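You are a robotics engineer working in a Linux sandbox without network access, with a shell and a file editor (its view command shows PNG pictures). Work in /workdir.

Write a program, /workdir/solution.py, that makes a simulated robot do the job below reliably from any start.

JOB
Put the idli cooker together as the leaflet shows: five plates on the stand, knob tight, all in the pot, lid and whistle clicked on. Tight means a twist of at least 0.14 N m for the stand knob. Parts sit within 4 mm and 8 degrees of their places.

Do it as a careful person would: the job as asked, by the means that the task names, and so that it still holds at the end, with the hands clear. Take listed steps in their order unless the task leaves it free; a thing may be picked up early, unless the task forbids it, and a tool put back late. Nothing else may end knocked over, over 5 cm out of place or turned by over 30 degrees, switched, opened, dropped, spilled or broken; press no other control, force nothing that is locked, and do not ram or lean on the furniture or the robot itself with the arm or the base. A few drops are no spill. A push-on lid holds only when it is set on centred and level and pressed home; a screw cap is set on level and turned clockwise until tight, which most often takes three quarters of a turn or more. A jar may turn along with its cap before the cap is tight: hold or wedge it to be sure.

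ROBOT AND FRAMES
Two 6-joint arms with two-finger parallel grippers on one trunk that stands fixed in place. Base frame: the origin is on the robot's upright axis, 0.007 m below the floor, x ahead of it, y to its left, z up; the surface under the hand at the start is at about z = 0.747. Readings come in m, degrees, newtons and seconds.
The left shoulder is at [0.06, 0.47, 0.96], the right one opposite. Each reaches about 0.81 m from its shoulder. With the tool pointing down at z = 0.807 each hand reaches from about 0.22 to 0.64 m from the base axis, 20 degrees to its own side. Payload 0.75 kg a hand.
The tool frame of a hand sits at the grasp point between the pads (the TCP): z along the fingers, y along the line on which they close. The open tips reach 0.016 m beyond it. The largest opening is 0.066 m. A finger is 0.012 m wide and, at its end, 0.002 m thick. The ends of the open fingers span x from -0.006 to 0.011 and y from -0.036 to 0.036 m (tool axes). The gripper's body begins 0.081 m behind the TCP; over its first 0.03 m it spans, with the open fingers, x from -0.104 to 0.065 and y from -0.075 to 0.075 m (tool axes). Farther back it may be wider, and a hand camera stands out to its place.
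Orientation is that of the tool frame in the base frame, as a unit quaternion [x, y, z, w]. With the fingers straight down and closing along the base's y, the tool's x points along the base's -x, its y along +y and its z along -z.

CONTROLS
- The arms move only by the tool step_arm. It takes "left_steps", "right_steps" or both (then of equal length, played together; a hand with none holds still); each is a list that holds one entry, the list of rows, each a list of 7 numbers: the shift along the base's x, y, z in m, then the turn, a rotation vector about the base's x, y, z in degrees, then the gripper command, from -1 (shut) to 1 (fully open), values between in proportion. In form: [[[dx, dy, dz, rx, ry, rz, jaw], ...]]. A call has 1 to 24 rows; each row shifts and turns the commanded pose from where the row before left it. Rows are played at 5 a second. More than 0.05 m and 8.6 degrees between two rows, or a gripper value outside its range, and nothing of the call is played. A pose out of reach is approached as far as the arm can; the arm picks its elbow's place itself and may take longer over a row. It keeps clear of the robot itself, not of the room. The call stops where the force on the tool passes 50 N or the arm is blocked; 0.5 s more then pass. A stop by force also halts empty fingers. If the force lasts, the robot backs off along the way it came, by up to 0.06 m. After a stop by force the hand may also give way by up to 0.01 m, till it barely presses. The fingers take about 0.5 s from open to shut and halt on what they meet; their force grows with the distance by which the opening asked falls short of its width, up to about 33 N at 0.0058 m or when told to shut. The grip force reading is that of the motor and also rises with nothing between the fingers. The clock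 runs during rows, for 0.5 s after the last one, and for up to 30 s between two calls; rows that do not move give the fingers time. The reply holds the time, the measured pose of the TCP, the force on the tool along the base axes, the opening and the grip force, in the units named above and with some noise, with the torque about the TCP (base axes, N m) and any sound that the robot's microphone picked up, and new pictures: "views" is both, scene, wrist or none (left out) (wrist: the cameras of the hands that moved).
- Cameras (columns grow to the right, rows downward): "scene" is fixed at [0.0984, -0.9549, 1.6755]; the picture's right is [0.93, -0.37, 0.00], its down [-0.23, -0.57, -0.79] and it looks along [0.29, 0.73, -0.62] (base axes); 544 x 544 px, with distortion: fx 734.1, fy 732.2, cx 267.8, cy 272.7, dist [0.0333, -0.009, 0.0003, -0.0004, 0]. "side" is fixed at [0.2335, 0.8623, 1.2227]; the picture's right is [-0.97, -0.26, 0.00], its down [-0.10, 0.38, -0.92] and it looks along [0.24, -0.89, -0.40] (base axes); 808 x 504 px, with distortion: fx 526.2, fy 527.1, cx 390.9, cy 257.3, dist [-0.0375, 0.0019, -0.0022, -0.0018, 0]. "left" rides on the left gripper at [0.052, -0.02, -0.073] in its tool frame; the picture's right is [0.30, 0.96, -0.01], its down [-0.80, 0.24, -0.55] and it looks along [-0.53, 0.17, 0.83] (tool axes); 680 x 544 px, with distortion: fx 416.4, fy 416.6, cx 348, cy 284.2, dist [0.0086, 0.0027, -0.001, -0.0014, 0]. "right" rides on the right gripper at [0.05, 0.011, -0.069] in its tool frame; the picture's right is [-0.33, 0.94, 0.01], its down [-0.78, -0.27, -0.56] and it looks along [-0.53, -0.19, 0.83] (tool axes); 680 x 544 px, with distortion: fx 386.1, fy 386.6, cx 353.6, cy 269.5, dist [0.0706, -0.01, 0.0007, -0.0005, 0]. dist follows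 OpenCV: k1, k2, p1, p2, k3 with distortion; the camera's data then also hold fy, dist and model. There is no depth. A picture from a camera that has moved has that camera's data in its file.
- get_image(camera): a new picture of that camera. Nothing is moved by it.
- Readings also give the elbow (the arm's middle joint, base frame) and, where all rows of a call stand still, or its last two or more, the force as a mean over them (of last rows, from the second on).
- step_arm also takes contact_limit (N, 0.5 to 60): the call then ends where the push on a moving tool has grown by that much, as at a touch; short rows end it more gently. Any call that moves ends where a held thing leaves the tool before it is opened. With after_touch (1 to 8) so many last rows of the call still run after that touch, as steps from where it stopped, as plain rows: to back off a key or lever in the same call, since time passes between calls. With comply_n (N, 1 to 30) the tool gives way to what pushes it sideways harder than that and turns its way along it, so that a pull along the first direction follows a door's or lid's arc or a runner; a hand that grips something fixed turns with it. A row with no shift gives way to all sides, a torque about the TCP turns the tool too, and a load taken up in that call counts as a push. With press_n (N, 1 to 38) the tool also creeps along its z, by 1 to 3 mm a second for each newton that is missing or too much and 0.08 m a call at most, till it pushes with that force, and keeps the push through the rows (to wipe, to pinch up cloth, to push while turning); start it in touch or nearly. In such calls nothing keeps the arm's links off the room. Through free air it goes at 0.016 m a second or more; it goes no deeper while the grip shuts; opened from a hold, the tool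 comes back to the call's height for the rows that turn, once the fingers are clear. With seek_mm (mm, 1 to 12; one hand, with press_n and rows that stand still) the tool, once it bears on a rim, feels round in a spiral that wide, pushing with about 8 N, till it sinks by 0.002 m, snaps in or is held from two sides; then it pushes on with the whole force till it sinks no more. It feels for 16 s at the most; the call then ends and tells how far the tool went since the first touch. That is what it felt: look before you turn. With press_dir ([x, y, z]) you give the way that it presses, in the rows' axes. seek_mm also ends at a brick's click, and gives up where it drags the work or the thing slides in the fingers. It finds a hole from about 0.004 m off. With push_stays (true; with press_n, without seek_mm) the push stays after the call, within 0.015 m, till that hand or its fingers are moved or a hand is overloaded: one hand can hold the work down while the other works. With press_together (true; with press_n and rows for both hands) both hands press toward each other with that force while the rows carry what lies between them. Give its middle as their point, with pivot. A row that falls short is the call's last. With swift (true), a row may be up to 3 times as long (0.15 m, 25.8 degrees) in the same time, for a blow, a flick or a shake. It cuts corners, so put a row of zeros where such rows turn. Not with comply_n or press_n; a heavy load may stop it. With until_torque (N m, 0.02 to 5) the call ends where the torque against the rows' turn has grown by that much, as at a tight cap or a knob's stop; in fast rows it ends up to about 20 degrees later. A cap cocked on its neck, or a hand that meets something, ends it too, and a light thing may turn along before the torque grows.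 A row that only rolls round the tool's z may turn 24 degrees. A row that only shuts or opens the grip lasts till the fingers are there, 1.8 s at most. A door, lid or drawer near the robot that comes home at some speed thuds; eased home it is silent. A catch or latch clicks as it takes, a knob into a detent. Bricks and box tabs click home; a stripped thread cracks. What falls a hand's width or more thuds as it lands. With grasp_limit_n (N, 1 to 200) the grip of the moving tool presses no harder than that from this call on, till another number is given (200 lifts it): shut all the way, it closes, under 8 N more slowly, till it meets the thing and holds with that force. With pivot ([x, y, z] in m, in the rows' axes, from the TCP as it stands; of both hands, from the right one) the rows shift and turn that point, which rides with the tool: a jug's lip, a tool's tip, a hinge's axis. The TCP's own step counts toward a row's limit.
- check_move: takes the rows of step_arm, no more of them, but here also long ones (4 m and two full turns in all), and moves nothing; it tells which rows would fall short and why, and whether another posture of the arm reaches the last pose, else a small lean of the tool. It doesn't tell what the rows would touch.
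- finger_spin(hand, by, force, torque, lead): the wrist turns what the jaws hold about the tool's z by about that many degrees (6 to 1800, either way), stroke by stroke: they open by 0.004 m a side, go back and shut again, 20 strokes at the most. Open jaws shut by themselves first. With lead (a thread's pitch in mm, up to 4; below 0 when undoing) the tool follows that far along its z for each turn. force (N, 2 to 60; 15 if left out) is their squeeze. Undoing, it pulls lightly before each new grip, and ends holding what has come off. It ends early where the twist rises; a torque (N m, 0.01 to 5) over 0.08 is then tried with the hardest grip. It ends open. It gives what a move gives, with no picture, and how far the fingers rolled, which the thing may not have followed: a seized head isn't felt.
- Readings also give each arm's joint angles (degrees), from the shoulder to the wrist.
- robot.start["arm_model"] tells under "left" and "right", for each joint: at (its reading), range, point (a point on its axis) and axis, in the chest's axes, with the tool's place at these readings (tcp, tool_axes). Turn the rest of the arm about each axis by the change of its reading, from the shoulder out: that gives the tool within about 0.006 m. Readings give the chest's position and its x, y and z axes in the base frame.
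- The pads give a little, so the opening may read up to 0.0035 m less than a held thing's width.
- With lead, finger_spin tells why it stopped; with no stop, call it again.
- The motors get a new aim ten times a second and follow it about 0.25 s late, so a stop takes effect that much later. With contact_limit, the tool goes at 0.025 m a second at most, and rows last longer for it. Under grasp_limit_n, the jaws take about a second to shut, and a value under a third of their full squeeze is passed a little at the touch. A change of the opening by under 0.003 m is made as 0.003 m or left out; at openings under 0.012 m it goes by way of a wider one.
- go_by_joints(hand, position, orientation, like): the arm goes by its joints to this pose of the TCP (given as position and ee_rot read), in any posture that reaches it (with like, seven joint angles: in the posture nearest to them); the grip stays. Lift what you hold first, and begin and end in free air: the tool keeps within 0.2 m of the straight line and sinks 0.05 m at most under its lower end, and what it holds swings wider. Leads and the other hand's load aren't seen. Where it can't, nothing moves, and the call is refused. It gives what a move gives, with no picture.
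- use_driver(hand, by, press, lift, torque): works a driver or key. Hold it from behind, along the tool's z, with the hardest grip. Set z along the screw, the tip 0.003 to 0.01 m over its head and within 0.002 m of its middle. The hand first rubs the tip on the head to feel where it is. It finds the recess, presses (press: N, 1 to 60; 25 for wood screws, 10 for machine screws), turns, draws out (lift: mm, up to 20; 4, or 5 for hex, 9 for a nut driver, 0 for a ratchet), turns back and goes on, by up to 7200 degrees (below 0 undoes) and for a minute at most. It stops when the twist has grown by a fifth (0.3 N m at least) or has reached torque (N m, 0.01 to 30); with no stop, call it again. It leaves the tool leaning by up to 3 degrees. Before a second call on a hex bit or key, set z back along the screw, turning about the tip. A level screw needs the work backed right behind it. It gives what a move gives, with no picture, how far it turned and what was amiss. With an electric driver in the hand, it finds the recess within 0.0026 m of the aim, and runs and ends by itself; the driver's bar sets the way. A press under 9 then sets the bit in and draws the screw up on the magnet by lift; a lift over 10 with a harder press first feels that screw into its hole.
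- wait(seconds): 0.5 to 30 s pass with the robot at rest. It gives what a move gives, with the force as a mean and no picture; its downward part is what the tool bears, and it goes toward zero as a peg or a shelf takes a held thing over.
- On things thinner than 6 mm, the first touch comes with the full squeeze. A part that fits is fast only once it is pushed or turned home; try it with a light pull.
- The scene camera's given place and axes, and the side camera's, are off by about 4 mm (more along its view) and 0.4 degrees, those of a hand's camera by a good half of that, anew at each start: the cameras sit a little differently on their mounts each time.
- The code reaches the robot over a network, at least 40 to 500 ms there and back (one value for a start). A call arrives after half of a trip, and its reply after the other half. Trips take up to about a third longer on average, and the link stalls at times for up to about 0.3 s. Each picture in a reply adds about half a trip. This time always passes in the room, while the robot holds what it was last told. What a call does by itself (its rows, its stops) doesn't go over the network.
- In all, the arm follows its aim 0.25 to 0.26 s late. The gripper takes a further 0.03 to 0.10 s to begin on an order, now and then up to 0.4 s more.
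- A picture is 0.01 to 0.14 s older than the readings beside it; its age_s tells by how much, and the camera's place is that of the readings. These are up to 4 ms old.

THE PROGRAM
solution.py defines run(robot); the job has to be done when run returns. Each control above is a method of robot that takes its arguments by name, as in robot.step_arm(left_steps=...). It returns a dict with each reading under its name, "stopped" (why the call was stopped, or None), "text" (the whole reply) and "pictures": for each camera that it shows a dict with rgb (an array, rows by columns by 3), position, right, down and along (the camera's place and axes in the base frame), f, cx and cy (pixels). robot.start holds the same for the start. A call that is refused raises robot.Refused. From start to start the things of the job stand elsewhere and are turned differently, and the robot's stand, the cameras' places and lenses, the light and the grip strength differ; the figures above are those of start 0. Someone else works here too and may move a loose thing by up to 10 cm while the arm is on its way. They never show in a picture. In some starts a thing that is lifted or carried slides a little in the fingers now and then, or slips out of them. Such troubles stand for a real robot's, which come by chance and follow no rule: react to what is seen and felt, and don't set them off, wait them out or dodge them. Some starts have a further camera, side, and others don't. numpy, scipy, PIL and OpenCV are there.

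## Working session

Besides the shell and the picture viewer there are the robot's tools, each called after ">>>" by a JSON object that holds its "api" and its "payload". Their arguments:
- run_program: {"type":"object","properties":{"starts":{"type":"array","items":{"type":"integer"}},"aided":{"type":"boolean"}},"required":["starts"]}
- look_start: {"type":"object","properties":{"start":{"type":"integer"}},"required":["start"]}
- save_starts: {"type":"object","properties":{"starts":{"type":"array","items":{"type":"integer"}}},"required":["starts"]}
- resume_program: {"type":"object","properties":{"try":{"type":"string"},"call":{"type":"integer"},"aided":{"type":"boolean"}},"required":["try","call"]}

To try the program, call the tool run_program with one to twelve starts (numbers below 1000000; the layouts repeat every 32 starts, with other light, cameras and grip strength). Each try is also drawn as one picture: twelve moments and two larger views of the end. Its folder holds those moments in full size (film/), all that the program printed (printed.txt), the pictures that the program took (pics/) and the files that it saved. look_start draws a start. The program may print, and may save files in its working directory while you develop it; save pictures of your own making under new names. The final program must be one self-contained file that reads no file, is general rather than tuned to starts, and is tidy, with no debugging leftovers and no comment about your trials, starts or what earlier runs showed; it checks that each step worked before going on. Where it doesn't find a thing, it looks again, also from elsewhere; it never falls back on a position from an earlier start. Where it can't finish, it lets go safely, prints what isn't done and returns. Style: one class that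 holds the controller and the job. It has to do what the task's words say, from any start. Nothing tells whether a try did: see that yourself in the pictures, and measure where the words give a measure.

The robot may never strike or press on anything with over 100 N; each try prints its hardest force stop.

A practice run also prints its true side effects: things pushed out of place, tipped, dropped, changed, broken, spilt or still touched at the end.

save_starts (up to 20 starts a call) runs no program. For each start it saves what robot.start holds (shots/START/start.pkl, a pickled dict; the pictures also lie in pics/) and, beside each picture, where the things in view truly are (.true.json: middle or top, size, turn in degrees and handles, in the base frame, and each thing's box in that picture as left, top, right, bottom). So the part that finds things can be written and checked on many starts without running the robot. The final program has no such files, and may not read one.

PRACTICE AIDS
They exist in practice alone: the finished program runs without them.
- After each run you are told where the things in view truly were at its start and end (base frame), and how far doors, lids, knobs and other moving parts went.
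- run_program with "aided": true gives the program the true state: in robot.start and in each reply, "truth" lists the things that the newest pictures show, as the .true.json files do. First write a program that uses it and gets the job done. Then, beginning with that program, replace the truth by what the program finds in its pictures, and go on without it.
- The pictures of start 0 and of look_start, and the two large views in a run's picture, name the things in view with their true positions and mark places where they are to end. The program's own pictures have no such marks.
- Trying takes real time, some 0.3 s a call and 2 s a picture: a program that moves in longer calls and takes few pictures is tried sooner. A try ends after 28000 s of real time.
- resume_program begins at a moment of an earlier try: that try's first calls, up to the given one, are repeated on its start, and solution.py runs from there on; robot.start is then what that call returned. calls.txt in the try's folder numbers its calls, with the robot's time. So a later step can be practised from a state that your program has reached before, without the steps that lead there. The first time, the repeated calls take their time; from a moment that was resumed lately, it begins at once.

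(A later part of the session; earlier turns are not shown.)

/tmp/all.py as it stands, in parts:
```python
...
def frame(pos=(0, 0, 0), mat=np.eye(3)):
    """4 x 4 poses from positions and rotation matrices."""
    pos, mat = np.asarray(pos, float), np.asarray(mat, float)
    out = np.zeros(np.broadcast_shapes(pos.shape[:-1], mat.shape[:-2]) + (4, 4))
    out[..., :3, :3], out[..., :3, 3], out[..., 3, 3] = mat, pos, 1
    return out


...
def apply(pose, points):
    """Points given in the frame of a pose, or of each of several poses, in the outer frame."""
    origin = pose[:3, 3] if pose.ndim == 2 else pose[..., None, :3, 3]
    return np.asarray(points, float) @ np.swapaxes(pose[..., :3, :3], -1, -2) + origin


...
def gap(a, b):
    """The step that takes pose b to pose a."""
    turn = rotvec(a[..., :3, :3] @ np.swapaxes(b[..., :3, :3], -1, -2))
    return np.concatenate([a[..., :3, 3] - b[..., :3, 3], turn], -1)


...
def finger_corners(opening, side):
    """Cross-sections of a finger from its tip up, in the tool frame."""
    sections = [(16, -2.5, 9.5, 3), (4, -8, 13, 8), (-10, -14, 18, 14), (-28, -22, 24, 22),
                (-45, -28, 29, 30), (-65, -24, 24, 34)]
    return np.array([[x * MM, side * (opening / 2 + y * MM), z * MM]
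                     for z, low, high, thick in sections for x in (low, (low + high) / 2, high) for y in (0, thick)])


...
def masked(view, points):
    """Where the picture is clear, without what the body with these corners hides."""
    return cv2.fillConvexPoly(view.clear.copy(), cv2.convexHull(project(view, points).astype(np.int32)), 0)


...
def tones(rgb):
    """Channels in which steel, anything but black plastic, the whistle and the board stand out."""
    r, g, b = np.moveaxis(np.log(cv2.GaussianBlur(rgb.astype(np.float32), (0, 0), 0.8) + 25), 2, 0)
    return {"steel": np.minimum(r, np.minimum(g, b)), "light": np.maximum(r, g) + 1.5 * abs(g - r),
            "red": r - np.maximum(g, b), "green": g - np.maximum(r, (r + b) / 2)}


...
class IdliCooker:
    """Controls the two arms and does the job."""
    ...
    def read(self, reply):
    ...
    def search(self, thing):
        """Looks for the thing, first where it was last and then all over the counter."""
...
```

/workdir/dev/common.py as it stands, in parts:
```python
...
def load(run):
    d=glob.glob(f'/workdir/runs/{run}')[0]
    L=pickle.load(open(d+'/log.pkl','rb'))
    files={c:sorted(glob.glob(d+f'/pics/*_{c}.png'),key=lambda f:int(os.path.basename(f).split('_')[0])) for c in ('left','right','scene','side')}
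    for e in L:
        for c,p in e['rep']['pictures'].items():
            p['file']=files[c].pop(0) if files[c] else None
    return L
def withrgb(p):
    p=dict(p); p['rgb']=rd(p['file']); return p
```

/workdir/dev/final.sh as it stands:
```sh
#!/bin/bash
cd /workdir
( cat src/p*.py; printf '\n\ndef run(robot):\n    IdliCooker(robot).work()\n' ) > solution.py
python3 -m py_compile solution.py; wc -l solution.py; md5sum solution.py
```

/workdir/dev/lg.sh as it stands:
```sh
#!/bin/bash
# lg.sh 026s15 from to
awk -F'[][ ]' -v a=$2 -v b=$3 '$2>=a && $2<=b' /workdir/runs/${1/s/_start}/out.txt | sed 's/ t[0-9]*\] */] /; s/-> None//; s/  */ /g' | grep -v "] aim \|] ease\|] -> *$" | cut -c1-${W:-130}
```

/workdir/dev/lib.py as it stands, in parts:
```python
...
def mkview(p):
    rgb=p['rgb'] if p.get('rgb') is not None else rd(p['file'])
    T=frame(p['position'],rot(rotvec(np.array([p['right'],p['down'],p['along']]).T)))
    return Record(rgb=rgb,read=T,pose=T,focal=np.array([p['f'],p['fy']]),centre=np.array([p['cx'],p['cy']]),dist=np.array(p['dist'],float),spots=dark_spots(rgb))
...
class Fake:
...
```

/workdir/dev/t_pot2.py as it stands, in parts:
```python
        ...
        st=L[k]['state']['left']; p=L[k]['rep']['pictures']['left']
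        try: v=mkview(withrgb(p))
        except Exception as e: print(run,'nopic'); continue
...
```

```bash
cd /workdir/dev; ./final.sh; sed -n '/def view_of/,/def look_at/p' ../src/p4_ctl.py; sed -n '/def sight(/,/^    def [a-z_]*(/p' ../src/p4_ctl.py; sed -n '/def check_grip/,/def let_go/p' ../src/p5_job.py
```

```text
1963 solution.py
4a7d8c4330e09072e528fbbb935d45ce  solution.py
    def view_of(self, arm, reply):
        """A hand camera's picture with all that is needed to measure in it."""
        picture = reply["pictures"][arm.name]
        axes = np.array([picture["right"], picture["down"], picture["along"]]).T
        camera = frame(picture["position"], rot(rotvec(axes)))
        arm.mount = inv(arm.reading) @ camera
        view = Record(arm=arm, q=arm.q.copy(), mount=inv(chain(arm, arm.q)[0]) @ camera,
                      heading=np.arctan2(-arm.reading[0, 1], arm.reading[1, 1]),
                      rgb=np.ascontiguousarray(picture["rgb"], np.uint8),
                      focal=np.array([picture["f"], picture.get("fy", picture["f"])]),
                      centre=np.array([picture["cx"], picture["cy"]]),
                      dist=np.array(picture.get("dist", np.zeros(5)), float))
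        view.spots, view.tones = dark_spots(view.rgb), tones(view.rgb / arm.cast)
        view.clear = np.ones(view.rgb.shape[:2], np.uint8)
        view.pose = nudged(arm.mount, arm.faults[:6])
        for side in (-1, 1):
            view.clear = masked(view, finger_corners(arm.opening, side)[:30])
        view.clear = cv2.erode(view.clear, np.ones((9, 9), np.uint8))
        return self.placed(view)

    def placed(self, view):
        """The view with its camera where the newest calibration puts it."""
        view.pose = true_tool(view.arm, view.q, view.arm.faults) @ nudged(view.mount, view.arm.faults[:6])
        return view

    def look(self, arm):
        still = [[[0.0] * 6 + [arm.jaw]]]
        return self.view_of(arm, self.call("step_arm", views="wrist", **{arm.name + "_steps": still}))

    # -------------------------------------------------------------- motion

    def play(self, arm, aims, **options):
        """Sends the joints' aims as rows. Tells whether all of them were played."""
        for first in range(0, len(aims), 24):
            part = aims[first:first + 24]
            poses = chain(arm, np.vstack([arm.aim, part]))[0]
            rows = np.c_[gap(poses[1:], poses[:-1]) / [1, 1, 1, DEG, DEG, DEG], np.full(len(part), arm.jaw)]
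            before = arm.aim - arm.q + sag(arm, arm.q)
            reply = self.call("step_arm", **{arm.name + "_steps": [rows.tolist()]}, **options)
            arm.aim, limit = part[-1], friction(arm, arm.q)
            arm.slack = np.clip(arm.slack + arm.aim - arm.q + sag(arm, arm.q) - before, -limit, limit)
            if reply["stopped"] or any("out of reach" in key for key in reply):
                arm.aim, arm.slack = arm.q, np.clip(sag(arm, arm.q), -limit, limit)
                return False
        return True

    def follow(self, arm, path, speed, **options):
        """Moves the joints along a path (changes from where they are), leading them by their friction."""
        if self.heavy(arm.held):
            outward = np.linalg.solve(jacobian(arm, arm.q), np.r_[chain(arm, arm.q)[1][4, :2] - arm.shoulder[:2], 0, 0, 0, 0])
            path = path + np.outer(shoulder_lag(arm, arm.q + path, self.weight(arm.held)), outward / outward[1])
        tips = chain(arm, arm.q + path)[0]
        steps = gap(tips[1:], tips[:-1])
        elbow_step = np.interp(arm.q[2] + path[1:, 2], [50 * DEG, 75 * DEG], [6 * DEG, 50 * DEG]) * speed
        effort = np.maximum.reduce([norm(steps[:, :3], axis=1) / (0.2 * speed), norm(steps[:, 3:], axis=1) / (6 * DEG),
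                                    abs(np.diff(path, axis=0)).max(1) / (8 * DEG), abs(np.diff(path[:, 2])) / elbow_step])
        progress = np.r_[0, np.cumsum(effort)]
        count = int(np.ceil(progress[-1] + min(progress[-1], 3) + 1e-9))
        paces = np.minimum(np.minimum(np.arange(1, count + 1), np.arange(count, 0, -1)), 4)
        times = np.cumsum(paces) / paces.sum() * progress[-1]
        lead, last, aims = arm.slack.copy(), np.zeros(6), [arm.aim]
        for change in np.array([np.interp(times, progress, column) for column in path.T]).T:
            moving = abs(change - last) > 0.03 * DEG
            lead[moving] = (friction(arm, arm.q + change) * np.sign(change - last))[moving]
            last[moving] = change[moving]
            aim = arm.aim + change + lead - arm.slack + sag(arm, arm.q) - sag(arm, arm.q + change)
            step = gap(*chain(arm, [aim, aims[-1]])[0])
            pieces = 1 + int(max(norm(step[:3]) / 0.047, norm(step[3:]) / (8.2 * DEG)))
            aims += list(np.linspace(aims[-1], aim, pieces + 1)[1:])
        return self.play(arm, np.array(aims[1:]), **options)

    def trace(self, arm, poses, speed, **options):
        q = joints_for(arm, poses)
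        return self.follow(arm, q - q[0], speed, **options)

    def straight(self, arm, goal, speed=0.08, **options):
        return self.trace(arm, glide(self.tool(arm), goal), speed, **options)

    def nudge(self, arm, step):
        """Makes one small move of the tool."""
        return self.follow(arm, np.array([np.zeros(6), np.linalg.solve(jacobian(arm, arm.q), step)]), 0.04)

    def settle(self, arm, goal, within=0.7 * MM):
        """Corrects the pose in small steps till the tool rests at the goal."""
        lag, relaxed = 0, (arm.aim - arm.q, arm.slack)
        for _ in range(9):
            before = self.tool(arm)
            miss = gap(goal, before)
            if norm(miss[:2]) < within and abs(miss[2]) < 1.7 * within and norm(miss[3:]) < within * 15:
                return
            self.nudge(arm, 0.8 * miss)
            lag = lag + 0.8 * miss[:3] - gap(self.tool(arm), before)[:3]
            if np.hypot(norm(lag[:2]), min(lag[2], 0)) > 18 * MM:
                arm.eased = relaxed
                arm.blocked.append(goal)
                raise RuntimeError("something is in the hand's way")

    def lower(self, arm, goal, step=2.5 * MM):
        """Feels its way down to the goal. Tells whether it came to bear on something first."""
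        stalls = []
        while len(stalls) < 3 + self.heavy(arm.held):
            here = self.tool(arm)
            miss = gap(goal, here)
            if miss[2] > -0.7 * MM:
                arm.eased = None
                return False
            down = min(step, max(-miss[2], 1.2 * MM))
            if not stalls:
                arm.eased = arm.aim - arm.q, arm.slack
            if not (self.bear(arm, 2.5) if stalls else self.nudge(arm, np.r_[miss[:2] / 2, -down, miss[3:] / 2])):
                break
            stalls.append(here[2, 3] - self.tool(arm)[2, 3])
            free = stalls[0] > 0.5 * down or sum(stalls[1:]) > (0.6 + 0.3 * len(stalls)) * MM
            if free and arm.push < FRICTION_PUSH + 12:
                stalls = []
        self.check_hold(arm)
        return True

    def bear(self, arm, force):
        """Leads the joints just so far as adds this much force straight down."""
        return self.play(arm, [arm.aim - force * GIVE * jacobian(arm, arm.q)[2]])

    def press(self, arm, force):
        """Bears down with that force, or till something snaps in."""
        arm.eased, snaps, height = arm.eased or (arm.aim - arm.q, arm.slack), self.snaps, self.tool(arm)[2, 3]
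        for _ in range(20):
            missing = force + FRICTION_PUSH - arm.push
            if missing < 0 or self.snaps > snaps or self.tool(arm)[2, 3] < height - 0.012:
                break
            if not self.bear(arm, np.clip(0.6 * missing, 2, 5)):
                break

    def ease(self, arm):
        """Takes off the push and the twist with which the hand bears on something."""
        if arm.eased:
            lead, slack = arm.eased
            self.play(arm, np.linspace(arm.aim, arm.q + lead, 6)[1:])
            arm.slack, arm.eased = slack, None

    def roll(self, arm, angle, step, **options):
        """Turns the last joint to that angle. Tells whether it got there."""
        aims = np.tile(arm.aim, (2 + int(abs(angle - arm.aim[5]) / step), 1))
        aims[:, 5] = np.linspace(arm.aim[5], angle, len(aims))
        return self.play(arm, aims[1:], **options)

    def set_opening(self, arm, opening):
        jaw = float(np.clip(2 * opening / FULL_OPENING - 1, -1, 1))
        if jaw != arm.jaw:
            arm.jaw = jaw
            self.play(arm, np.tile(arm.aim, (4, 1)))

    def check_hold(self, arm):
        if arm.held and arm.opening < 0.6 * arm.width - MM:
            thing, arm.held = arm.held, None
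            self.move(thing, self.tool(arm) @ arm.grip)
            raise self.astray(thing, "slipped out of the fingers")

    def astray(self, thing, how="has gone astray"):
        """Notes that the thing has to be looked for, and gives the setback to raise."""
        if all(thing is not stray for stray in self.strays):
            self.strays.append(thing)
        return RuntimeError(f"the {thing.kind} {how}")

    # ------------------------------------------------------------ planning

    def move(self, thing, pose):
        """Notes a thing's new pose, and that of all that is on it."""
        for part in thing.parts:
            self.move(part, pose @ inv(thing.pose) @ part.pose)
        thing.pose = pose

    def family(self, thing):
        """The thing and all that is on it."""
        return [thing] + [member for part in thing.parts for member in self.family(part)] if thing else []

    def weight(self, thing):
        return sum(WEIGHTS[member.kind] for member in self.family(thing))

    def heavy(self, thing):
        return self.weight(thing) > 2

    def others(self, *things):
        left_out = {member.name for thing in things for member in self.family(thing)}
        return [thing for thing in self.things if thing.pose is not None and thing.name not in left_out]

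    def cylinders(self, things):
        """The things' bulk as rows of x, y, radius and top in the base frame."""
        rows = []
        for thing in things:
            for x, y, radius, foot, top in np.array(BULK[thing.kind]) * MM * self.scale:
                ends = apply(thing.pose, [[x, y, foot], [x, y, top]])
                rows.append([*ends.mean(0)[:2], radius + norm(ends[1, :2] - ends[0, :2]) / 2,
                             ends[:, 2].max() + radius * np.sin(tilt_of(thing.pose))])
        return np.array(rows).reshape(-1, 4)

    def skin(self, thing):
        """Points on the outside of a thing and of all that is on it, in its own frame."""
        points = []
        for member in self.family(thing):
            for x, y, radius, foot, top in np.array(BULK[member.kind]) * MM * self.scale:
                for z in np.linspace(foot, top, 2 + int((top - foot) / 0.04)):
                    points.append(apply(member.pose, circle(radius, z, 6 + int(radius / 0.003)) + [x, y, 0]))
        return apply(inv(thing.pose), np.vstack(points))

    def inset(self, xy):
        """How far inside the board's edge points lie."""
        if self.outline is None:
            return 0.1
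        inward = (np.roll(self.outline, -1, 0) - self.outline) @ [[0, 1], [-1, 0]]
        inward /= norm(inward, axis=1)[:, None]
        return (xy @ inward.T - (self.outline * inward).sum(1)).min(-1)

    def floor(self, xy):
        return self.board - BOARD_THICKNESS * (self.inset(xy) < -3 * MM)

    def standing(self, pose):
        """The pose set upright on the board or the counter."""
        return upright([*pose[:2, 3], self.floor(pose[:2, 3])], yaw_of(pose))

    def room(self, poses, points, things):
        """Least distance of points that ride with a pose from the things, from the robot's trunk
        and from what stands behind the board, for each pose."""
        def off_edge(out, up):
            return np.where(np.minimum(out, up) > 0, np.hypot(out, up), np.maximum(out, up))

        xs, ys, zs = np.moveaxis(apply(poses, points), -1, 0)
        back = 0.66 if self.outline is None else self.outline[:, 0].max() + 0.02
        front, deck = self.left.shoulder[::2] + TRUNK_EDGE
        least = np.minimum(back + 0.5 * (zs - self.board) - xs, off_edge(xs - front, zs - deck))
        for x, y, radius, top in self.cylinders(things):
            least = np.minimum(least, off_edge(np.hypot(xs - x, ys - y) - radius, zs - top))
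        return least.min(-1)

    def crossings(self, arm, start, end, load):
        """Ways from one pose to another: straight, turning the other way, by the joints, or bent aside."""
        for turn in (0, 2 * np.pi, -2 * np.pi):
            yield glide(start, end, turn)
        way = true_tool(arm, np.linspace(*joints_for(arm, np.array([start, end])), 40), arm.faults)
        aside = np.cross(end[:3, 3] - start[:3, 3], [0, 0, 1]) / max(apart(start, end), 0.2)
        for bend in (0, 0.05, -0.05, 0.1, -0.1, 0.15, -0.15) if load else (0,):
            yield frame(np.outer(bend * np.sin(np.linspace(0, np.pi, 40)), aside)) @ way

    def route(self, arm, start, goal, load=None, grip=None):
        """Tool poses from the start to the goal: up no farther than needed, across, and down."""
        points, things, ends = hand_points(arm.opening), self.others(load), np.array([start, goal])
        if load:
            points = np.vstack([hand_points(self.grips(load)[2]), apply(grip, self.skin(load))])
        end_room = np.minimum(self.room(ends, points, things), 0.02)
        best, best_room = None, -0.012
        for height in ends[:, 2, 3].max() + np.arange(0, 0.25, 0.025):
            tops = []
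            for end in ends:
                inward = np.r_[(arm.shoulder - end[:3, 3])[:2], 0]
                options = frame(np.linspace(0, 0.3, 21)[:, None] * inward) @ raised(end, height - end[2, 3])
                need = min(leeway(arm, joints_for(arm, end)), 18 * DEG if load else 3 * DEG) - 0.5 * DEG
                tops.append(options[np.argmax(np.minimum(leeway(arm, joints_for(arm, options)), need))])
            for way in self.crossings(arm, *tops, load):
                poses = np.concatenate([glide(start, tops[0]), way, glide(tops[1], goal)])
                q = joints_for(arm, poses)
                spare = leeway(arm, q)
                need = min(spare[0], spare[-1], 10 * DEG if load else 0) - DEG
                if (spare.min() < need or abs(np.diff(q, axis=0)).max() > 25 * DEG
                        or self.heavy(load) and shoulder_lag(arm, q, self.weight(load)).max() > 2.5 * DEG):
                    continue
                from_ends = poses[:, None, :3, 3] - ends[:, :3, 3]
                allowed = np.where(norm(from_ends[..., :2], axis=2) < 4 * MM, end_room - 0.1 * (end_room < 0),
                                   np.maximum(end_room, 0))
                wanted = np.minimum((allowed - 2 * MM + 0.03 * norm(from_ends, axis=2)).min(1), 0.02)
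                lowest = apply(poses, points)[..., 2].min(1)
                spare_room = min((self.room(poses, points, things) - wanted).min(),
                                 lowest.min() + MM - min(lowest[0], lowest[-1], self.board + 0.015))
                if spare_room >= 0:
                    return poses
                if spare_room > best_room + MM:
                    best, best_room = poses, spare_room
        return best

    def travel(self, arm, goal):
        """Goes to the goal round what is in the way."""
        for speed in (1, 0.5):
            poses = self.route(arm, self.tool(arm), goal, arm.held, arm.grip)
            if poses is None:
                raise RuntimeError("there is no free way for the hand")
            arrived = self.trace(arm, poses, speed * (0.1 if arm.held else 0.17))
            self.check_hold(arm)
            if arrived:
                arm.free_height = goal[2, 3]
                if not arm.held:
                    arm.aim = arm.aim + 0.7 * (arm.q - sag(arm, arm.q) + arm.slack - arm.aim)
                return
            if not self.overtaxed(arm):
                self.straight(arm, raised(self.tool(arm), 0.02))
        raise RuntimeError("the arm was stopped on its way")

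    def overtaxed(self, arm):
        """Tells whether an arm that has fallen short may be too weak for its load here, and asks less of it if so."""
        torque = arm.strength + strain(arm, arm.q, self.weight(arm.held))
        if not self.heavy(arm.held) or torque < WEAK_SHOULDER:
            return False
        arm.strength = np.clip(torque - 0.5, WEAK_SHOULDER, arm.strength)
        return True

    def park(self, arm):
        goal = frame([0.34, 0.46 * np.sign(arm.shoulder[1]), 1.06], hand_axes(0.0, 0.0))
        if norm(gap(goal, self.tool(arm))[:3]) > 0.04:
            self.travel(arm, goal)

    def make_way(self, arm):
        """Gets the other arm out of this one's way."""
        self.park(self.right if arm is self.left else self.left)

    def grips(self, thing, tilts=TILTS):
        """Tool poses that grip the thing, in its own frame, the opening to come with, and the width."""
        kind, seat = (("knob", KNOB_SEAT) if self.knob.base is thing else
                      ("lid", LID_SEAT) if self.lid.base is thing else (thing.kind, 0))
        height, offset, opening, width = np.array(GRIPS[kind]) * MM
        if kind == "stand":
            height = max(height, FIRST_SEAT + PLATE_STEP * (len(self.stack) - 1) + HUB_TOP + 7 * MM)
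        radii = (-RIM_RADIUS, RIM_RADIUS) if kind == "pot" else (0,)
        turns, tilts, radii = np.array(list(product(TURNS, tilts, radii))).T
        axes = hand_axes(turns, tilts)
        heights = self.scale * (height + seat) + 2 * MM * np.sin(tilts)
        points = np.outer(heights, [0, 0, 1]) + self.scale * radii[:, None] * axes[:, :, 1] - axes @ [offset, 0, PAD]
        off_handles = (radii == 0) | (abs(np.cos(turns)) > 0.6)
        return frame(points, axes)[off_handles], opening, width * self.scale

    def effort(self, arm, tools, load=None):
        """How awkward it is to come down into these tool poses; infinite where it can't be done."""
        q = joints_for(arm, np.array([tools, raised(tools, HOVER)]))
        elbow = q[..., 2].min(0)
        cost = (np.arccos(np.clip(-tools[..., 2, 2], -1, 1)) + 0.5 * abs(q[0, ..., 3]) + 0.12 * q[0, ..., 5] ** 2
                + 4 * np.maximum(60 * DEG - elbow, 0) ** 2)
        if self.heavy(load):
            cost += 0.5 * np.maximum(strain(arm, q[0], self.weight(load)) + 0.5, 0)
            cost[elbow < (35 if load is self.lid else 42) * DEG] = np.inf
        return np.where(leeway(arm, q).min(0) > 2 * DEG, cost, np.inf)

    def grip_costs(self, arm, thing, pose, grips, opening, base=None):
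        """What speaks against each grip with the thing at that pose."""
        room = self.room(pose @ grips, hand_points(opening), self.others(thing, base))
        tips = apply(pose @ grips, np.vstack([finger_corners(opening, side)[:6] for side in (-1, 1)]))
        in_board = np.minimum(self.inset(tips[..., :2]) + 0.01, 4 * (self.board - 2 * MM - tips[..., 2])).max(-1)
        blocked = sum(norm((pose @ grips - tool)[..., :2, :] * [1, 1, 1, 20], axis=(-2, -1)) < 0.5 for tool in arm.blocked)
        return (self.effort(arm, pose @ grips, thing) + 150 * np.maximum(in_board, 0) + blocked
                + np.where(room > 2 * MM, 100 * np.maximum(0.012 - room, 0), np.inf))

    def unease(self, thing, spots, without=None):
        """By how much spots are too far for the left hand to work upright on the thing, or too cramped."""
        reach = norm(spots - self.left.shoulder[:2], axis=-1)
        worst = np.maximum(reach - WORKING_REACH[thing.kind], 0.33 - reach)
        for other in self.others(thing, without):
            spacing = SPACINGS[thing.kind].get(other.kind)
            if spacing and not other.base:
                worst = np.maximum(worst, spacing * self.scale - norm(spots - other.pose[:2, 3], axis=-1))
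        return np.maximum(worst, self.in_lane(thing, spots)) if self.tight else worst

    def in_lane(self, thing, spots):
        """By how much the thing would be in the way by which the pot is to come."""
        if self.lane is None or "lane" not in SPACINGS[thing.kind]:
            return np.full(spots.shape[:-1], -1.0)
        return np.maximum(SPACINGS[thing.kind]["lane"] * self.scale - cKDTree(self.lane).query(spots)[0],
                          SPACINGS[thing.kind]["pot"] * self.scale - norm(spots - self.lane[-1], axis=-1))

    def plan_lane(self):
        """The pot's way along the board's front, from where the left hand takes it over to where it is filled."""
        spots = self.board_spots(RIM_RADIUS + 0.01)
        left, right = (norm(spots - arm.shoulder[:2], axis=1) for arm in self.arms)
        cost = np.maximum(right, 0.58)
        berth = spots[np.argmin(cost + 3 * np.maximum(left - 0.44, 0))]
        return np.linspace(spots[np.argmin(cost + 3 * abs(left - 0.6) + 0.2 * norm(spots - berth, axis=1))], berth, 8)

    def board_spots(self, margin):
        return GROUND[::5, ::5][self.inset(GROUND[::5, ::5]) > margin]

    def free_spots(self, thing):
        """Spots on the board where the thing has room, and how much."""
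        radius = BULK["plate" if thing is self.stand else thing.kind][0][2] * MM * self.scale
        spots = self.board_spots(0.6 * radius + 0.02)
        bulk = self.cylinders(self.others(thing))
        room = (norm(spots[:, None] - bulk[:, :2], axis=2) - bulk[:, 2]).min(1) - radius
        return spots[room > 7 * MM], room[room > 7 * MM]

    def plan_drop(self, arm, thing, grips, taking, away=None):
        """Plans for putting the thing down in the arm's reach, at a handy spot or just away from another thing,
        given what each of the grips costs in the taking."""
        spots, room = self.free_spots(thing)
        unease, way = self.unease(thing, spots), norm(spots - thing.pose[:2, 3], axis=1)
        worth = way + 25 * np.maximum(0.03 - room, 0) + np.clip(50 * (self.in_lane(thing, spots) + 0.015), 0, 1.2)
        for other in self.strays + [away] * bool(away):
            worth += 30 * np.maximum(0.25 - norm(spots - other.pose[:2, 3], axis=1), 0)
        if away:
            worth[norm(spots - away.pose[:2, 3], axis=1) < apart(thing.pose, away.pose) + 0.02] = np.inf
        else:
            worth += np.where(unease > -4 * MM, 2 + 8 * unease, 20 * np.maximum(unease + 0.025, 0))
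            if not arm.held:
                now = self.unease(thing, thing.pose[:2, 3])
                worth[(unease > max(now - 0.03, now / 2 - 4 * MM, -4 * MM)) | (way < 0.03)] = np.inf
        order = np.argsort(worth + 10 * np.maximum(norm(spots - arm.shoulder[:2], axis=1) - 0.6, 0))
        plans, opening, skin, q = [], self.grips(thing)[1], self.skin(thing), joints_for(arm, thing.pose @ grips)
        for i in np.r_[order[:6], order[6:280:7]]:
            poses = upright([*spots[i], self.board], TURNS)
            if (worth[i] + taking.min() < min((plan.cost + 1.5 for plan in plans), default=np.inf)
                    and np.isfinite(self.effort(arm, poses[:, None] @ grips)).any()):
                costs = worth[i] + taking + self.grip_costs(arm, thing, poses[:, None], grips, opening)
                costs[self.room(poses, skin, self.others(thing)) < 6 * MM] = np.inf
                if self.heavy(thing):
                    strained = strain(arm, q, self.weight(thing)) > -0.2
                    change = (joints_for(arm, poses[:, None] @ grips) - q) * strained[:, None]
                    costs += np.where(change[..., 1] < 0, np.inf, 0.7 * norm(change[..., 3:], axis=-1))
                plans += [Record(cost=costs[turn, k], arm=arm, grip=grips[k], pose=poses[turn])
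                          for k, turn in enumerate(costs.argmin(0)) if costs[turn, k] < np.inf]
        return plans

    def best_drop(self, thing, plans):
        """The cheapest of the plans for which there is a free way, or None."""
        plans = sorted(plans, key=lambda plan: plan.cost)
        for plan in plans[:5] + plans[5::1 + len(plans) // 20]:
            start = self.tool(plan.arm) if plan.arm.held else raised(thing.pose @ plan.grip, LIFT)
            if self.route(plan.arm, start, raised(plan.pose @ plan.grip, LIFT), thing, inv(plan.grip)) is not None:
                return plan
        return None

    def plan_shift(self, thing, away):
        """The arm, the grip and the new pose by which the thing is best moved, or None."""
        grips, opening, _ = self.grips(thing)
        plans, tilts = [], grips[:, 2, 2].round(3)
        for arm in self.arms:
            taking = self.grip_costs(arm, thing, thing.pose, grips, opening)
            choice = [i for tilt in set(tilts) for i in np.argsort(taking + 99 * (tilts != tilt))[:3]
                      if taking[i] < np.inf and tilts[i] == tilt]
            if choice:
                plans += self.plan_drop(arm, thing, grips[choice], taking[choice], away)
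        return self.best_drop(thing, plans)

    def in_the_way(self, thing):
        """Where no hand gets at the thing, the others without which one would."""
        def open_to_hand(without):
            return any(self.grip_costs(arm, thing, thing.pose, grips, opening, without).min() < np.inf for arm in self.arms)

        grips, opening, _ = self.grips(thing)
        return [] if open_to_hand(None) else [other for other in self.others(thing) if not other.base and open_to_hand(other)]

    def plan_fit(self, thing, base, heights, turns, tilts):
        """The cost, the left hand's grip and the best of the turns for taking the thing down
        through these heights on the base."""
        grips, opening, _ = self.grips(thing, tilts)
        poses = [upright(base.pose[:3, 3] + [0, 0, height], turns)[:, None] for height in heights]
        costs = (self.grip_costs(self.left, thing, thing.pose, grips, opening)
                 + np.max([self.grip_costs(self.left, thing, pose, grips, opening, base.base or base) for pose in poses], 0))
        above = [*base.pose[:2, 3], self.cylinders([base])[:, 3].max() + 0.025]
        order = np.argsort(costs.ravel())[:np.isfinite(costs).sum()]
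        for turn, k in zip(*np.unravel_index(np.r_[order[:3], order[3::1 + len(order) // 10]], costs.shape)):
            if self.route(self.left, raised(thing.pose @ grips[k], LIFT), upright(above, turns[turn]) @ grips[k],
                          thing, inv(grips[k])) is not None:
                return costs[turn, k], grips[k], turns[turn]
        return np.inf, None, None

    # -------------------------------------------------------------- seeing

    def viewpoint(self, arm, target, distance, turn, tilt, lowest):
        """A free pose from which the hand's camera sees the target, near a wished turn and tilt."""
        heading = np.arctan2(*(target - arm.shoulder)[1::-1]) + turn
        turns, tilts, stretch = np.array(list(product(TURNS, np.arange(-30, 41, 10) * DEG, (1, 1.2, 1.45, 1.75)))).T
        camera = nudged(arm.mount, arm.faults[:6])
        axes = hand_axes(heading + turns, tilts)
        spot = apply(camera, np.outer(distance * stretch, [0, -0.27, 0.96]))
        poses = frame(target - (axes @ spot[..., None])[..., 0], axes)
        cost = abs(turns) + 1.5 * abs(tilts - tilt) + 2.5 * (stretch - 1)
        cost[(leeway(arm, joints_for(arm, poses)) < 5 * DEG) | (poses[:, 2, 3] < self.board + lowest)] = np.inf
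        for i in np.argsort(cost)[:np.isfinite(cost).sum()]:
            if (self.room(poses[i], hand_points(FULL_OPENING), self.others()) > 0.025
                    and not self.behind_pot((poses[i] @ camera)[:3, 3], target)):
                return poses[i]
        return None

    def behind_pot(self, eye, point):
        if self.pot.pose is None:
            return False
        ray = apply(inv(self.pot.pose), np.linspace(point, eye, 30))
        inside = (norm(ray[:, :2], axis=1) < RIM_RADIUS + 0.01) & (ray[:, 2] < RIM + 0.01)
        return inside.any() and not inside[0]

    def look_at(self, arm, target, distance, turn=0.0, tilt=0.0, lowest=0.2):
    def sight(self, view, thing, face=None):
        """Notes where the picture shows the thing. Tells whether it shows it."""
        face = face or self.face(thing)
        fit = view and self.spot(view, thing, face)
        if not fit:
            return False
        level, middle = tilt_of(fit.pose) < 3 * DEG, [0, 0, RIM * (face is self.pot)]
        if level:
            fit.pose = upright(apply(fit.pose, middle) - middle, yaw_of(fit.pose))
        if face is not thing:
            pose = fit.pose @ inv(face.pose) @ thing.pose
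            self.move(thing, self.standing(pose) if level else pose)
        elif thing is self.pot and not thing.parts:
            scores = handle_scores(view, fit.pose, self.scale)
            if scores.max() >= min(self.handles_seen, 4):
                fit.pose = fit.pose @ upright([0, 0, 0], wrap(3 * DEG * scores.argmax(), np.pi))
            self.handles_seen = max(self.handles_seen, scores.max())
        self.move(face, fit.pose)
        return True

    def search(self, thing):
    def check_grip(self, arm):
        """Measures how the held thing sits in the fingers. Gives the picture of what lies beyond it."""
        view, thing = self.look(arm), arm.held
        self.check_hold(arm)
        face = self.face(thing)
        self.move(thing, self.tool(arm) @ arm.grip)
        if face.kind in PLAY:
            fits = [match(view, face.kind, raised(face.pose, -slid * MM), self.scale, spread_of(*PLAY[face.kind]),
                          slack=3 * MM) for slid in (0, 4, 8, 12)]
            best = max(filter(None, fits), key=lambda fit: fit.count, default=None)
            if best:
                self.move(thing, best.pose @ inv(face.pose) @ thing.pose)
                arm.grip = inv(self.tool(arm)) @ thing.pose
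        if thing is not self.lid:
            view.clear = masked(view, apply(thing.pose, self.skin(thing)))
        return view

    def let_go(self, arm, rise=HOVER):
```

```bash
cd /workdir/dev; cat > show.py <<'EOF'
import sys,glob,re
s=''.join(open(p).read() for p in sorted(glob.glob('/workdir/src/p*.py')))
for name in sys.argv[1:]:
    m=re.search(r'^( *)def %s\(.*?\n(?=\n+\1\S|\n+\S|\Z)'%name,s,re.S|re.M); print(m.group(0) if m else name+'?')
EOF
cat >> lib.py <<'EOF'
def fullview(L,k,h='left'):
    e=L[k]; v=mkview(withrgb(e['rep']['pictures'][h])); st=e['state'][h]
    cast=getattr(IdliCooker(Fake({**L[0]['rep'],'pictures':{c:withrgb(p) for c,p in L[0]['rep']['pictures'].items() if c in('left','right')}})),h).cast
    v.tones=tones(v.rgb/cast); v.clear=np.ones(v.rgb.shape[:2],np.uint8); v.pose=inv(st['tool'])@st['pose']
    for side in (-1,1): v.clear=masked(v,finger_corners(e['rep'][h+'_width'],side)[:30])
    v.clear=cv2.erode(v.clear,np.ones((9,9),np.uint8)); v.pose=st['pose']; return v
EOF
sed -i 's/try: v=mkview(withrgb(p))/try: v=fullview(L,k)/; s/print(run,.nopic.)/print(run,repr(e)[:60])/' t_pot2.py; python3 t_pot2.py 026 027 028 029 030 031 032 034 041 044 2>&1 | tail -12
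```

```text
  File "/workdir/dev/t_pot2.py", line 17, in <module>
    rim=match(v,'pot',T['pot'],st['scale'],spread_of(*LOOSENESS['pot'])); pl=match(v,'plate',top,st['scale'],spread_of(*LOOSENESS['plate']))
  File "/tmp/all.py", line 540, in match
    fits = [refine(view, kind, start, guess, scale, spread, slack) for start in starts]
            ~~~~~~^^^^^^^^^^^^^^^^^^^^^^^^^^^^^^^^^^^^^^^^^^^^^^^^
  File "/tmp/all.py", line 527, in refine
    pose, misses, info = fit_pose(view, pose, *marks, guess, spread, scale, EDGE_NOISE, max(0.4, reach * density / 4))
                         ~~~~~~~~^^^^^^^^^^^^^^^^^^^^^^^^^^^^^^^^^^^^^^^^^^^^^^^^^^^^^^^^^^^^^^^^^^^^^^^^^^^^^^^^^^^^^
  File "/tmp/all.py", line 378, in fit_pose
    back, axes = inv(view.pose), np.kron(np.eye(2), rot([0, 0, view.heading]))
                                                               ^^^^^^^^^^^^
AttributeError: 'types.SimpleNamespace' object has no attribute 'heading'
```

```bash
cd /workdir/dev; sed -i "s/v.pose=st\['pose'\]; return v/v.pose=st['pose']; v.heading=np.arctan2(-st['tool'][0,1],st['tool'][1,1]); return v/" lib.py; python3 t_pot2.py 026 027 028 029 030 031 032 034 041 044 2>&1 | tail -9; grep -n "LOOSENESS\|^PLAY" -A1 ../src/p0_head.py | head; python3 show.py spread_of spot
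```

```text
62
believed [0. 0.] [0. 0.] [0. 0. 0. 0. 0.]
true [ 0.36 -0.06] [1.24 0.93] [3.43 3.57 3.57 3.97 4.04]
true-believed [ 0.36 -0.06] [1.24 0.93] [3.43 3.57 3.57 3.97 4.04]
true-meas [-0.03  0.12] [0.42 0.47] [1.07 1.08 1.08 1.18 1.19]
end-true [-0.02 -0.06] [0.64 0.58] [1.28 1.32 2.   2.05 2.54]
release shift [0.03 0.03] [0.42 0.19] [0.52 0.73 0.91 1.   3.12]
74:LOOSENESS = {"plate": (10, 3, 2), "stand": (10, 0.3, 0.05), "knob": (10, 0.05, 0.02),       # see spread_of
75-             "whistle": (10, 0.05, 0.02), "lid": (10, 2, 1), "pot": (10, 0.5, 0.03)}
--
77:PLAY = {"plate": (2, 4, 0.7, 0.2), "lid": (3, 4, 2, 0.3),                                   # in the fingers
78-        "knob": (0.002, 3, 0.002), "whistle": (0.002, 3, 0.002)}
def spread_of(level, height, tilt, pinch=1.0):
    """How far a round thing's pose may be off, from millimetres and degrees; less across fingers that pinch it."""
    return np.array([level * MM, pinch * level * MM, height * MM, pinch * tilt * DEG, tilt * DEG, 0.1 * DEG])

    def spot(self, view, thing, face=None):
        """The fit of the thing's face in the picture: where it was, or else anywhere;
        lying as it did, unless it fits much better leaning on something."""
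        face = face or self.face(thing)
        lift = 0 if face is thing else face.pose[2, 3] - thing.pose[2, 3]
        spreads = [(LOOSENESS[face.kind], 1)] + [(LEANING, 0.7)] * (face.kind not in ("knob", "whistle"))
        for expected in (True, False)[thing.pose is None:]:
            guesses = [face.pose] if expected else [
                guess for floor in (self.board, self.board - BOARD_THICKNESS)
                for guess in likely_places(view, face.kind, floor + lift, self.scale)
                if self.floor(guess[:2, 3]) == floor and self.vacant(thing, guess)]
            fits = [(trust * fit.count, fit) for guess, (spread, trust) in product(guesses, spreads)
                    if (fit := match(view, face.kind, guess, self.scale, spread_of(*spread), expected and trust == 1))
                    and (face is thing or abs(fit.pose[2, 3] - self.floor(fit.pose[:2, 3]) - lift - 3 * MM) < 0.011)]
            if fits:
                return max(fits, key=lambda pair: pair[0])[1]
        return None
```

```bash
cd /workdir/dev; python3 - <<'EOF'
import pickle,numpy as np
np.set_printoptions(precision=1,suppress=True)
out=pickle.load(open('/tmp/pot2.pkl','rb')); n=[o[0] for o in out]
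for r,k,x in out:
    if n.count(r)>1 or np.hypot(*x[2:4])>1.7 or np.hypot(*(x[6:8]-x[4:6]))>1.25: print(r,k,'meas',x[2:4],'true',x[4:6],'end',x[6:8],'before',x[8:])
print(np.sort([np.hypot(*x[2:4]) for r,k,x in out])[::4])
EOF
ls ../runs/043_start91/pics | tail -24 | grep png | tr '\n' ' '; grep -c . ../runs/043_start91/calls.txt; tail -2 ../runs/043_start91/calls.txt | cut -c1-200
```

```text
028_start11 890 meas [3.6 0.5] true [3.6 0.1] end [ 3. -1.] before [ 0.6 -0.7]
028_start11 973 meas [ 3.9 -0.9] true [ 4.  -0.6] end [ 3. -1.] before [ 4.  -0.6]
028_start11 1033 meas [ 4.2 -0.5] true [3.6 0. ] end [ 3. -1.] before [3.6 0. ]
028_start11 1104 meas [ 2.9 -0.4] true [ 3. -1.] end [ 3. -1.] before [ 3. -1.]
030_start30 832 meas [ 1.3 -1.5] true [ 2.  -0.6] end [ 1. -1.] before [ 1.9 -0.7]
031_start31 984 meas [ 1.9 -2.2] true [ 1.4 -2.1] end [ 2.  -1.4] before [ 1.4 -2.1]
031_start31 1074 meas [ 2.2 -3.2] true [ 2.  -3.4] end [ 2.  -1.4] before [ 2.  -3.4]
031_start31 1172 meas [ 2.8 -2.5] true [ 2.4 -2.4] end [ 2.  -1.4] before [ 2.4 -2.4]
031_start31 1288 meas [ 2.3 -1.1] true [ 2.4 -1.1] end [ 2.  -1.4] before [ 1.9 -0.4]
032_start73 722 meas [ 0.2 -0.1] true [0.6 0.6] end [-1.4 -1. ] before [0.6 0.6]
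041_start83 866 meas [-0.6 -0.4] true [-1.  0.] end [-0.1 -1. ] before [-1.  0.]
041_start87 746 meas [ 0.4 -0.2] true [0.6 0.9] end [2.6 1.3] before [0.9 0.9]
[0.1 0.2 0.4 0.5 0.6 0.7 0.8 0.9 0.9 1.  1.1 1.2 1.5 1.7 2.9 4. ]
782_left.png 784_left.png 789_left.png 806_left.png 809_left.png 827_left.png 829_left.png 831_left.png 834_left.png 852_left.png 856_left.png 877_left.png 820
819 1345.7 s step_arm
820 1349.3 s step_arm
```

```bash
cd /workdir/dev; W=150 ./lg.sh 031s31 984 1074 | grep -v "travel\|press" | head -40; python3 show.py take_upright grasp take; python3 - <<'EOF'
import re
L=[l for l in open('/workdir/runs/043_start91/calls.txt')]
import glob
print([int(f.split('/')[-1][:3]) for f in sorted(glob.glob('/workdir/runs/043_start91/pics/*left.png'))][-32:])
EOF
```

```text
[984] RAISE fill_pot : the stand is off the pot's middle
[985] review 
[990] fill_pot 
[990] take_upright stand
[990] grasp left stand <0.0 0.0 146.3 y135 t0.0>
[992] sight view992 stand -> True <357.1 171.7 745.3 y177 t0.0>
[995] settle left <357.1 171.7 919.6 y-48 t0.0> 0.0015 at <357.0 172.5 920.7 y-48 t0.2> F7.5 T0.09 w45.6
[1001] lower left <357.1 171.7 892.6 y-48 t0.0> 0.0035 -> False at <357.5 171.4 891.9 y-48 t0.3> F6.2 T0.01 w45.6
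[1001] settle left <357.1 171.7 891.6 y-48 t0.0> at <357.5 171.4 891.9 y-48 t0.3> F6.2 T0.01 w45.6
[1002] grip <0.0 -0.0 145.2 y135 t0.0> w25.2
[1008] settle left <357.5 171.4 903.3 y-48 t0.0> at <357.4 171.2 903.9 y-47 t0.1> F-0.2 T-0.03 w25.2
[1019] lower left <357.5 171.4 887.0 y-48 t0.0> 0.0016 -> True at <358.0 170.3 890.1 y-48 t0.6> F16.9 T0.01 w25.1
[1021] check_grip left -> view1021 grip <-0.2 0.2 145.0 y135 t0.8> w25.1
[1024] settle left <357.6 171.2 903.0 y-47 t0.8> at <357.3 171.6 903.1 y-47 t0.7> F-15.1 T-0.04 w25.1
[1037] lower left <357.6 171.2 886.7 y-47 t0.8> 0.0016 -> True at <359.1 170.4 889.9 y-47 t1.4> F8.6 T-0.02 w25.1
[1039] check_grip left -> view1039 grip <0.2 0.2 144.8 y135 t1.1> w25.1
[1042] settle left <357.3 171.2 902.8 y-47 t1.1> at <357.1 171.1 903.4 y-47 t1.2> F-13.3 T-0.04 w25.1
[1054] lower left <357.3 171.2 886.5 y-47 t1.1> 0.0016 -> True at <358.6 170.5 890.1 y-47 t1.5> F9.2 T0.03 w25.1
[1056] check_grip left -> view1056 grip <0.2 0.1 145.0 y136 t1.7> w25.1
[1058] settle left <357.3 171.3 903.0 y-47 t1.7> at <357.1 171.5 903.6 y-47 t1.7> F-13.4 T-0.01 w25.1
[1069] lower left <357.3 171.3 886.7 y-47 t1.7> 0.0016 -> True at <357.5 170.1 889.9 y-47 t2.0> F8.8 T0.06 w25.0
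[1070] let_go left
[1074] RAISE fill_pot : the stand is off the pot's middle
[1074] review 
    def take_upright(self, thing):
        """Grips the thing, by what is on top of it, with the left hand upright."""
        grips = self.grips(thing, (0,))[0]
        self.grasp(self.left, thing, grips[abs(joints_for(self.left, thing.pose @ grips)[:, 5]).argmin()])

    def grasp(self, arm, thing, grip):
        """Grips the thing with the tool at that pose in the thing's frame."""
        _, opening, arm.width = self.grips(thing)
        planned = thing.pose @ grip
        self.make_way(arm)
        self.travel(arm, raised(planned, HOVER))
        self.set_opening(arm, FULL_OPENING)
        if not self.sight(self.look(arm), thing):
            self.locate(arm, thing)
        goal = thing.pose @ grip
        if apart(goal, planned) > 0.015 or abs(gap(goal, planned)[5]) > 15 * DEG:
            raise self.astray(thing, "has moved")
        if norm(gap(self.tool(arm), raised(planned, HOVER))[:3]) > 0.02:
            self.travel(arm, raised(goal, HOVER))
        self.set_opening(arm, opening)
        self.settle(arm, raised(goal, LIFT), 1.5 * MM)
        if self.lower(arm, raised(goal, MM), 3.5 * MM):
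            if gap(self.tool(arm), goal)[2] > 7 * MM:
                arm.blocked.append(goal)
                raise self.astray(thing, "is in the fingers' way")
            goal[2, 3] = self.tool(arm)[2, 3] + 3 * MM
            self.ease(arm)
        self.settle(arm, goal)
        self.set_opening(arm, 0)
        if abs(arm.opening - arm.width) > 1.8 * MM + 0.06 * arm.width:
            self.set_opening(arm, opening)
            raise self.astray(thing, "isn't between the fingers")
        miss = (inv(self.tool(arm)) @ thing.pose @ grip)[:3, 3]
        arm.held, arm.grip, arm.unloadings = thing, frame(miss * [1, 0, 1]) @ inv(grip), 0

    def take(self, arm, thing, grip):
        """Grips the thing and lifts it, away from what stands close."""
        self.grasp(arm, thing, grip)
        shifts = np.vstack([np.zeros(3), circle(8 * MM, 0, 8)])
        room = self.room(frame(shifts) @ thing.pose, self.skin(thing), self.others(thing))
        goal = frame(shifts[np.minimum(room, 0.01).argmax()]) @ raised(thing.pose @ grip, LIFT)
        for attempt in range(3):
            if gap(goal, self.tool(arm))[2] < 7 * MM:
                break
            if attempt == 2:
                self.overtaxed(arm)
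            self.straight(arm, goal, 0.04)
            self.check_hold(arm)

[513, 528, 541, 555, 582, 586, 588, 608, 624, 626, 641, 656, 693, 696, 698, 700, 715, 752, 764, 779, 782, 784, 789, 806, 809, 827, 829, 831, 834, 852, 856, 877]
```

```bash
cd /workdir/dev; cat > t_pot3.py <<'EOF'
from lib import *
np.set_printoptions(precision=1)
out=pickle.load(open('/tmp/pot2.pkl','rb')); R=[]; N=[]
for run,k,x in out:
    L=load(run); d=IdliCooker(Fake({**L[0]['rep'],'pictures':{c:withrgb(p) for c,p in L[0]['rep']['pictures'].items() if c in('left','right')}})); a=d.left
    S=[j for j in range(k) if 'left' in L[j].get('state',{})]
    g=max(j for j in range(k) if L[j]['tag'].endswith('grasp'))
    st=L[S[-1]]['state']['left']; a.faults=st['faults']
    def tool(j): d.read({**L[j]['rep'],'pictures':{}}); return d.tool(a)
    C=[j for j in S if j>g]
    g0=L[C[0]]['state']['left']['grip'] if C else L[k]['state']['left']['grip']; g1=L[k]['state']['left']['grip']
    pot=L[k]['state']['left']['things']['pot']
    e=max(j for j in range(k) if L[j]['tag'].endswith('fill_pot/lower'))
    j=e
    zs=tool(e)[2,3]
    while L[j-1]['tag'].endswith('lower') and tool(j-1)[2,3]<zs+1.0e-3: j-=1
    g2=g0.copy(); 
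    piv=np.array([0,0,.11]); g2[:3,3]+=apply(g1,piv)-apply(g0,piv)
    row=[gap(tool(i)@G,pot)[:2]*1e3 for i in (j-1,j,e+1) for G in (g0,g1,g2)]+[gap(tool(e+1)@g1@frame([0,0,.13]),pot)[:2]*1e3]
    R.append(np.array(row)-x[2:4]); N.append(run)
    if np.hypot(*x[2:4])>1.6: print(run,'meas',x[2:4],'g0',row[6],'g1',row[7],'g2',row[8],'top',row[9])
R=np.array(R); np.set_printoptions(precision=2); print('mean',R.mean(0).T); print('rms',np.sqrt((R**2).sum(2).mean(0))); print('med',np.median(norm(R,axis=2),0)); print('max',norm(R,axis=2).max(0))
EOF
python3 t_pot3.py
```

```text
028_start11 meas [3.6 0.5] g0 [ 2.5 -1.7] g1 [ 2.4 -1.5] g2 [ 2.8 -1.6] top [ 1.2 -0.6]
028_start11 meas [ 3.9 -0.9] g0 [ 4.5 -1.3] g1 [ 4.5 -1.3] g2 [ 4.5 -1.3] top [ 3.1 -0.8]
028_start11 meas [ 4.2 -0.5] g0 [1.3 0.3] g1 [1.3 0.3] g2 [1.3 0.3] top [0.3 0.2]
028_start11 meas [ 2.9 -0.4] g0 [ 1.  -0.3] g1 [ 1.  -0.3] g2 [ 1.  -0.3] top [ 0.2 -0.4]
028_start8 meas [ 1.4 -0.9] g0 [ 2. -2.] g1 [ 1.9 -1.2] g2 [ 1.9 -1.4] top [ 1.7 -0.8]
030_start30 meas [ 1.3 -1.5] g0 [ 3.4 -5.7] g1 [ 2.  -1.7] g2 [ 2.9 -5.6] top [ 1.2 -1.6]
031_start31 meas [ 1.9 -2.2] g0 [ 8.8 -8.4] g1 [ 2.1 -2.2] g2 [ 7.5 -6.7] top [ 2.1 -2.3]
031_start31 meas [ 2.2 -3.2] g0 [ 3.3 -4.8] g1 [ 0.8 -1.3] g2 [ 2.8 -3.8] top [ 0.3 -1.1]
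031_start31 meas [ 2.8 -2.5] g0 [ 2.8 -4. ] g1 [ 1.1 -1. ] g2 [ 2.8 -3.5] top [ 0.6 -0.6]
031_start31 meas [ 2.3 -1.1] g0 [ 5.  -5.9] g1 [ 1.6 -1.9] g2 [ 4.5 -5.7] top [ 0.4 -0.7]
mean [[ 0.05 -0.69 -0.09  0.05 -0.69 -0.09  1.23  0.49  1.09 -0.  ]
 [-0.35  0.65 -0.17 -0.51  0.49 -0.34 -1.54 -0.54 -1.36 -0.04]]
rms [2.27 1.81 1.97 2.29 1.71 1.97 2.99 1.29 2.59 1.06]
med [1.49 1.23 1.35 1.37 0.79 1.12 1.99 1.06 1.82 0.53]
max [ 7.91  4.99  6.29  8.29  5.96  6.67 10.43  2.94  8.79  3.89]
```

```bash
cd /workdir/dev; cat >> t_pot3.py <<'EOF'
for w in (0,.15,.3,.45,.6): E=norm(R[:,9]*(1-w)+w*R[:,7],axis=1); print(w,np.sqrt((E**2).mean()).round(2),np.median(E).round(2),np.sort(E)[-6:])
EOF
python3 t_pot3.py | tail -5; printf 'def run(robot):\n    robot.get_image(camera="scene")\n' > ../solution.py
```

```text
0 1.06 0.53 [1.95 2.66 2.67 2.86 2.89 3.89]
0.15 1.05 0.58 [1.73 2.55 2.56 2.78 2.78 3.75]
0.3 1.06 0.66 [1.53 2.45 2.46 2.68 2.71 3.6 ]
0.45 1.08 0.75 [1.58 2.34 2.39 2.57 2.63 3.46]
0.6 1.12 0.86 [1.72 2.23 2.34 2.47 2.56 3.32]
```

>>> {"api": "resume_program", "payload": {"try": "043_start91", "call": 715}}

```text
start 91: the program ran to its end; ended at 1189 s after 1 calls; force stops 0; side effects: idli knob is still touched; picture: runs/045_start91/film.png
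truly, at the start (base frame, m): idli pot middle [0.519, -0.022, 0.826], turned -98.0 degrees; idli stand middle [0.43, 0.172, 0.817], turned -52.0 degrees; idli plate middle [0.352, 0.365, 0.764], turned 9.0 degrees; idli plate middle [0.365, 0.544, 0.757], turned 56.0 degrees; idli plate middle [0.531, 0.307, 0.764], turned 82.0 degrees; idli plate middle [0.572, 0.45, 0.764], turned 67.0 degrees; idli plate middle [0.58, 0.164, 0.764], turned 25.0 degrees; stand knob middle [0.358, 0.206, 0.759], turned 89.0 degrees; idli pot lid middle [0.343, -0.07, 0.774], turned -126.0 degrees; whistle middle [0.295, 0.058, 0.759], turned -17.0 degrees; green board middle [0.464, 0.201, 0.742], turned -93.0 degrees; yellow sweet box right front ear middle [0.514, -0.264, 0.738], turned to -0.0 degrees (shut 90.0, open 0.0); mango sweet middle [0.701, -0.056, 0.794], turned 89.0 degrees; mango sweet middle [0.693, -0.119, 0.781], turned 86.0 degrees; yellow sweet box inner wall middle [0.631, -0.222, 0.738], turned to 0.0 degrees (shut 90.0, open 0.0); idli cooker leaflet middle [0.828, 0.225, 0.869], turned -78.0 degrees
truly, at the end (base frame, m): idli pot middle [0.36, 0.144, 0.826], turned -79.0 degrees; idli stand middle [0.358, 0.145, 0.821], turned 167.0 degrees; idli plate middle [0.358, 0.145, 0.862], turned 162.0 degrees; idli plate middle [0.357, 0.146, 0.841], turned 101.0 degrees; idli plate middle [0.358, 0.145, 0.779], turned -79.0 degrees; idli plate middle [0.358, 0.146, 0.82], turned 41.0 degrees; idli plate middle [0.357, 0.146, 0.799], turned -19.0 degrees; stand knob middle [0.358, 0.145, 0.889], turned 158.0 degrees; idli pot lid middle [0.344, -0.07, 0.774], turned -126.0 degrees; whistle middle [0.426, 0.417, 0.759], turned 43.0 degrees; green board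 middle [0.464, 0.201, 0.742], turned -93.0 degrees; yellow sweet box right back ear middle [0.504, -0.464, 0.738], turned to 0.0 degrees (shut 90.0, open 0.0); yellow sweet box right side middle [0.509, -0.366, 0.738], turned to 0.0 degrees (shut 90.0, open 0.0); yellow sweet box right lid wing middle [0.508, -0.562, 0.738], turned to 0.0 degrees (shut 90.0, open 0.0); mango sweet middle [0.701, -0.056, 0.794], turned 89.0 degrees; yellow sweet box right front ear middle [0.514, -0.264, 0.738], turned to -0.0 degrees (shut 90.0, open 0.0)
truly, parts that move: yellow sweet box right front ear turns from 90 (shut) to 0 (open) degrees: -0 at the start, -0 to -0 on the way, -0 at the end; yellow sweet box inner wall turns from 90 (shut) to 0 (open) degrees: 0 at the start, 0 to 0 on the way, 0 at the end; yellow sweet box right back ear turns from 90 (shut) to 0 (open) degrees: 0 at the start, 0 to 0 on the way, 0 at the end; yellow sweet box right side turns from 90 (shut) to 0 (open) degrees: 0 at the start, 0 to 0 on the way, 0 at the end; yellow sweet box right lid wing turns from 90 (shut) to 0 (open) degrees: 0 at the start, 0 to 0 on the way, 0 at the end; yellow sweet box back wall turns from 90 (shut) to 0 (open) degrees: -0 at the start, -0 to -0 on the way, -0 at the end; yellow sweet box wall top turns from 90 (shut) to 0 (open) degrees: -0 at the start, -0 to -0 on the way, -0 at the end; yellow sweet box front wall turns from 90 (shut) to 0 (open) degrees: -0 at the start, -0 to -0 on the way, -0 at the end
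```

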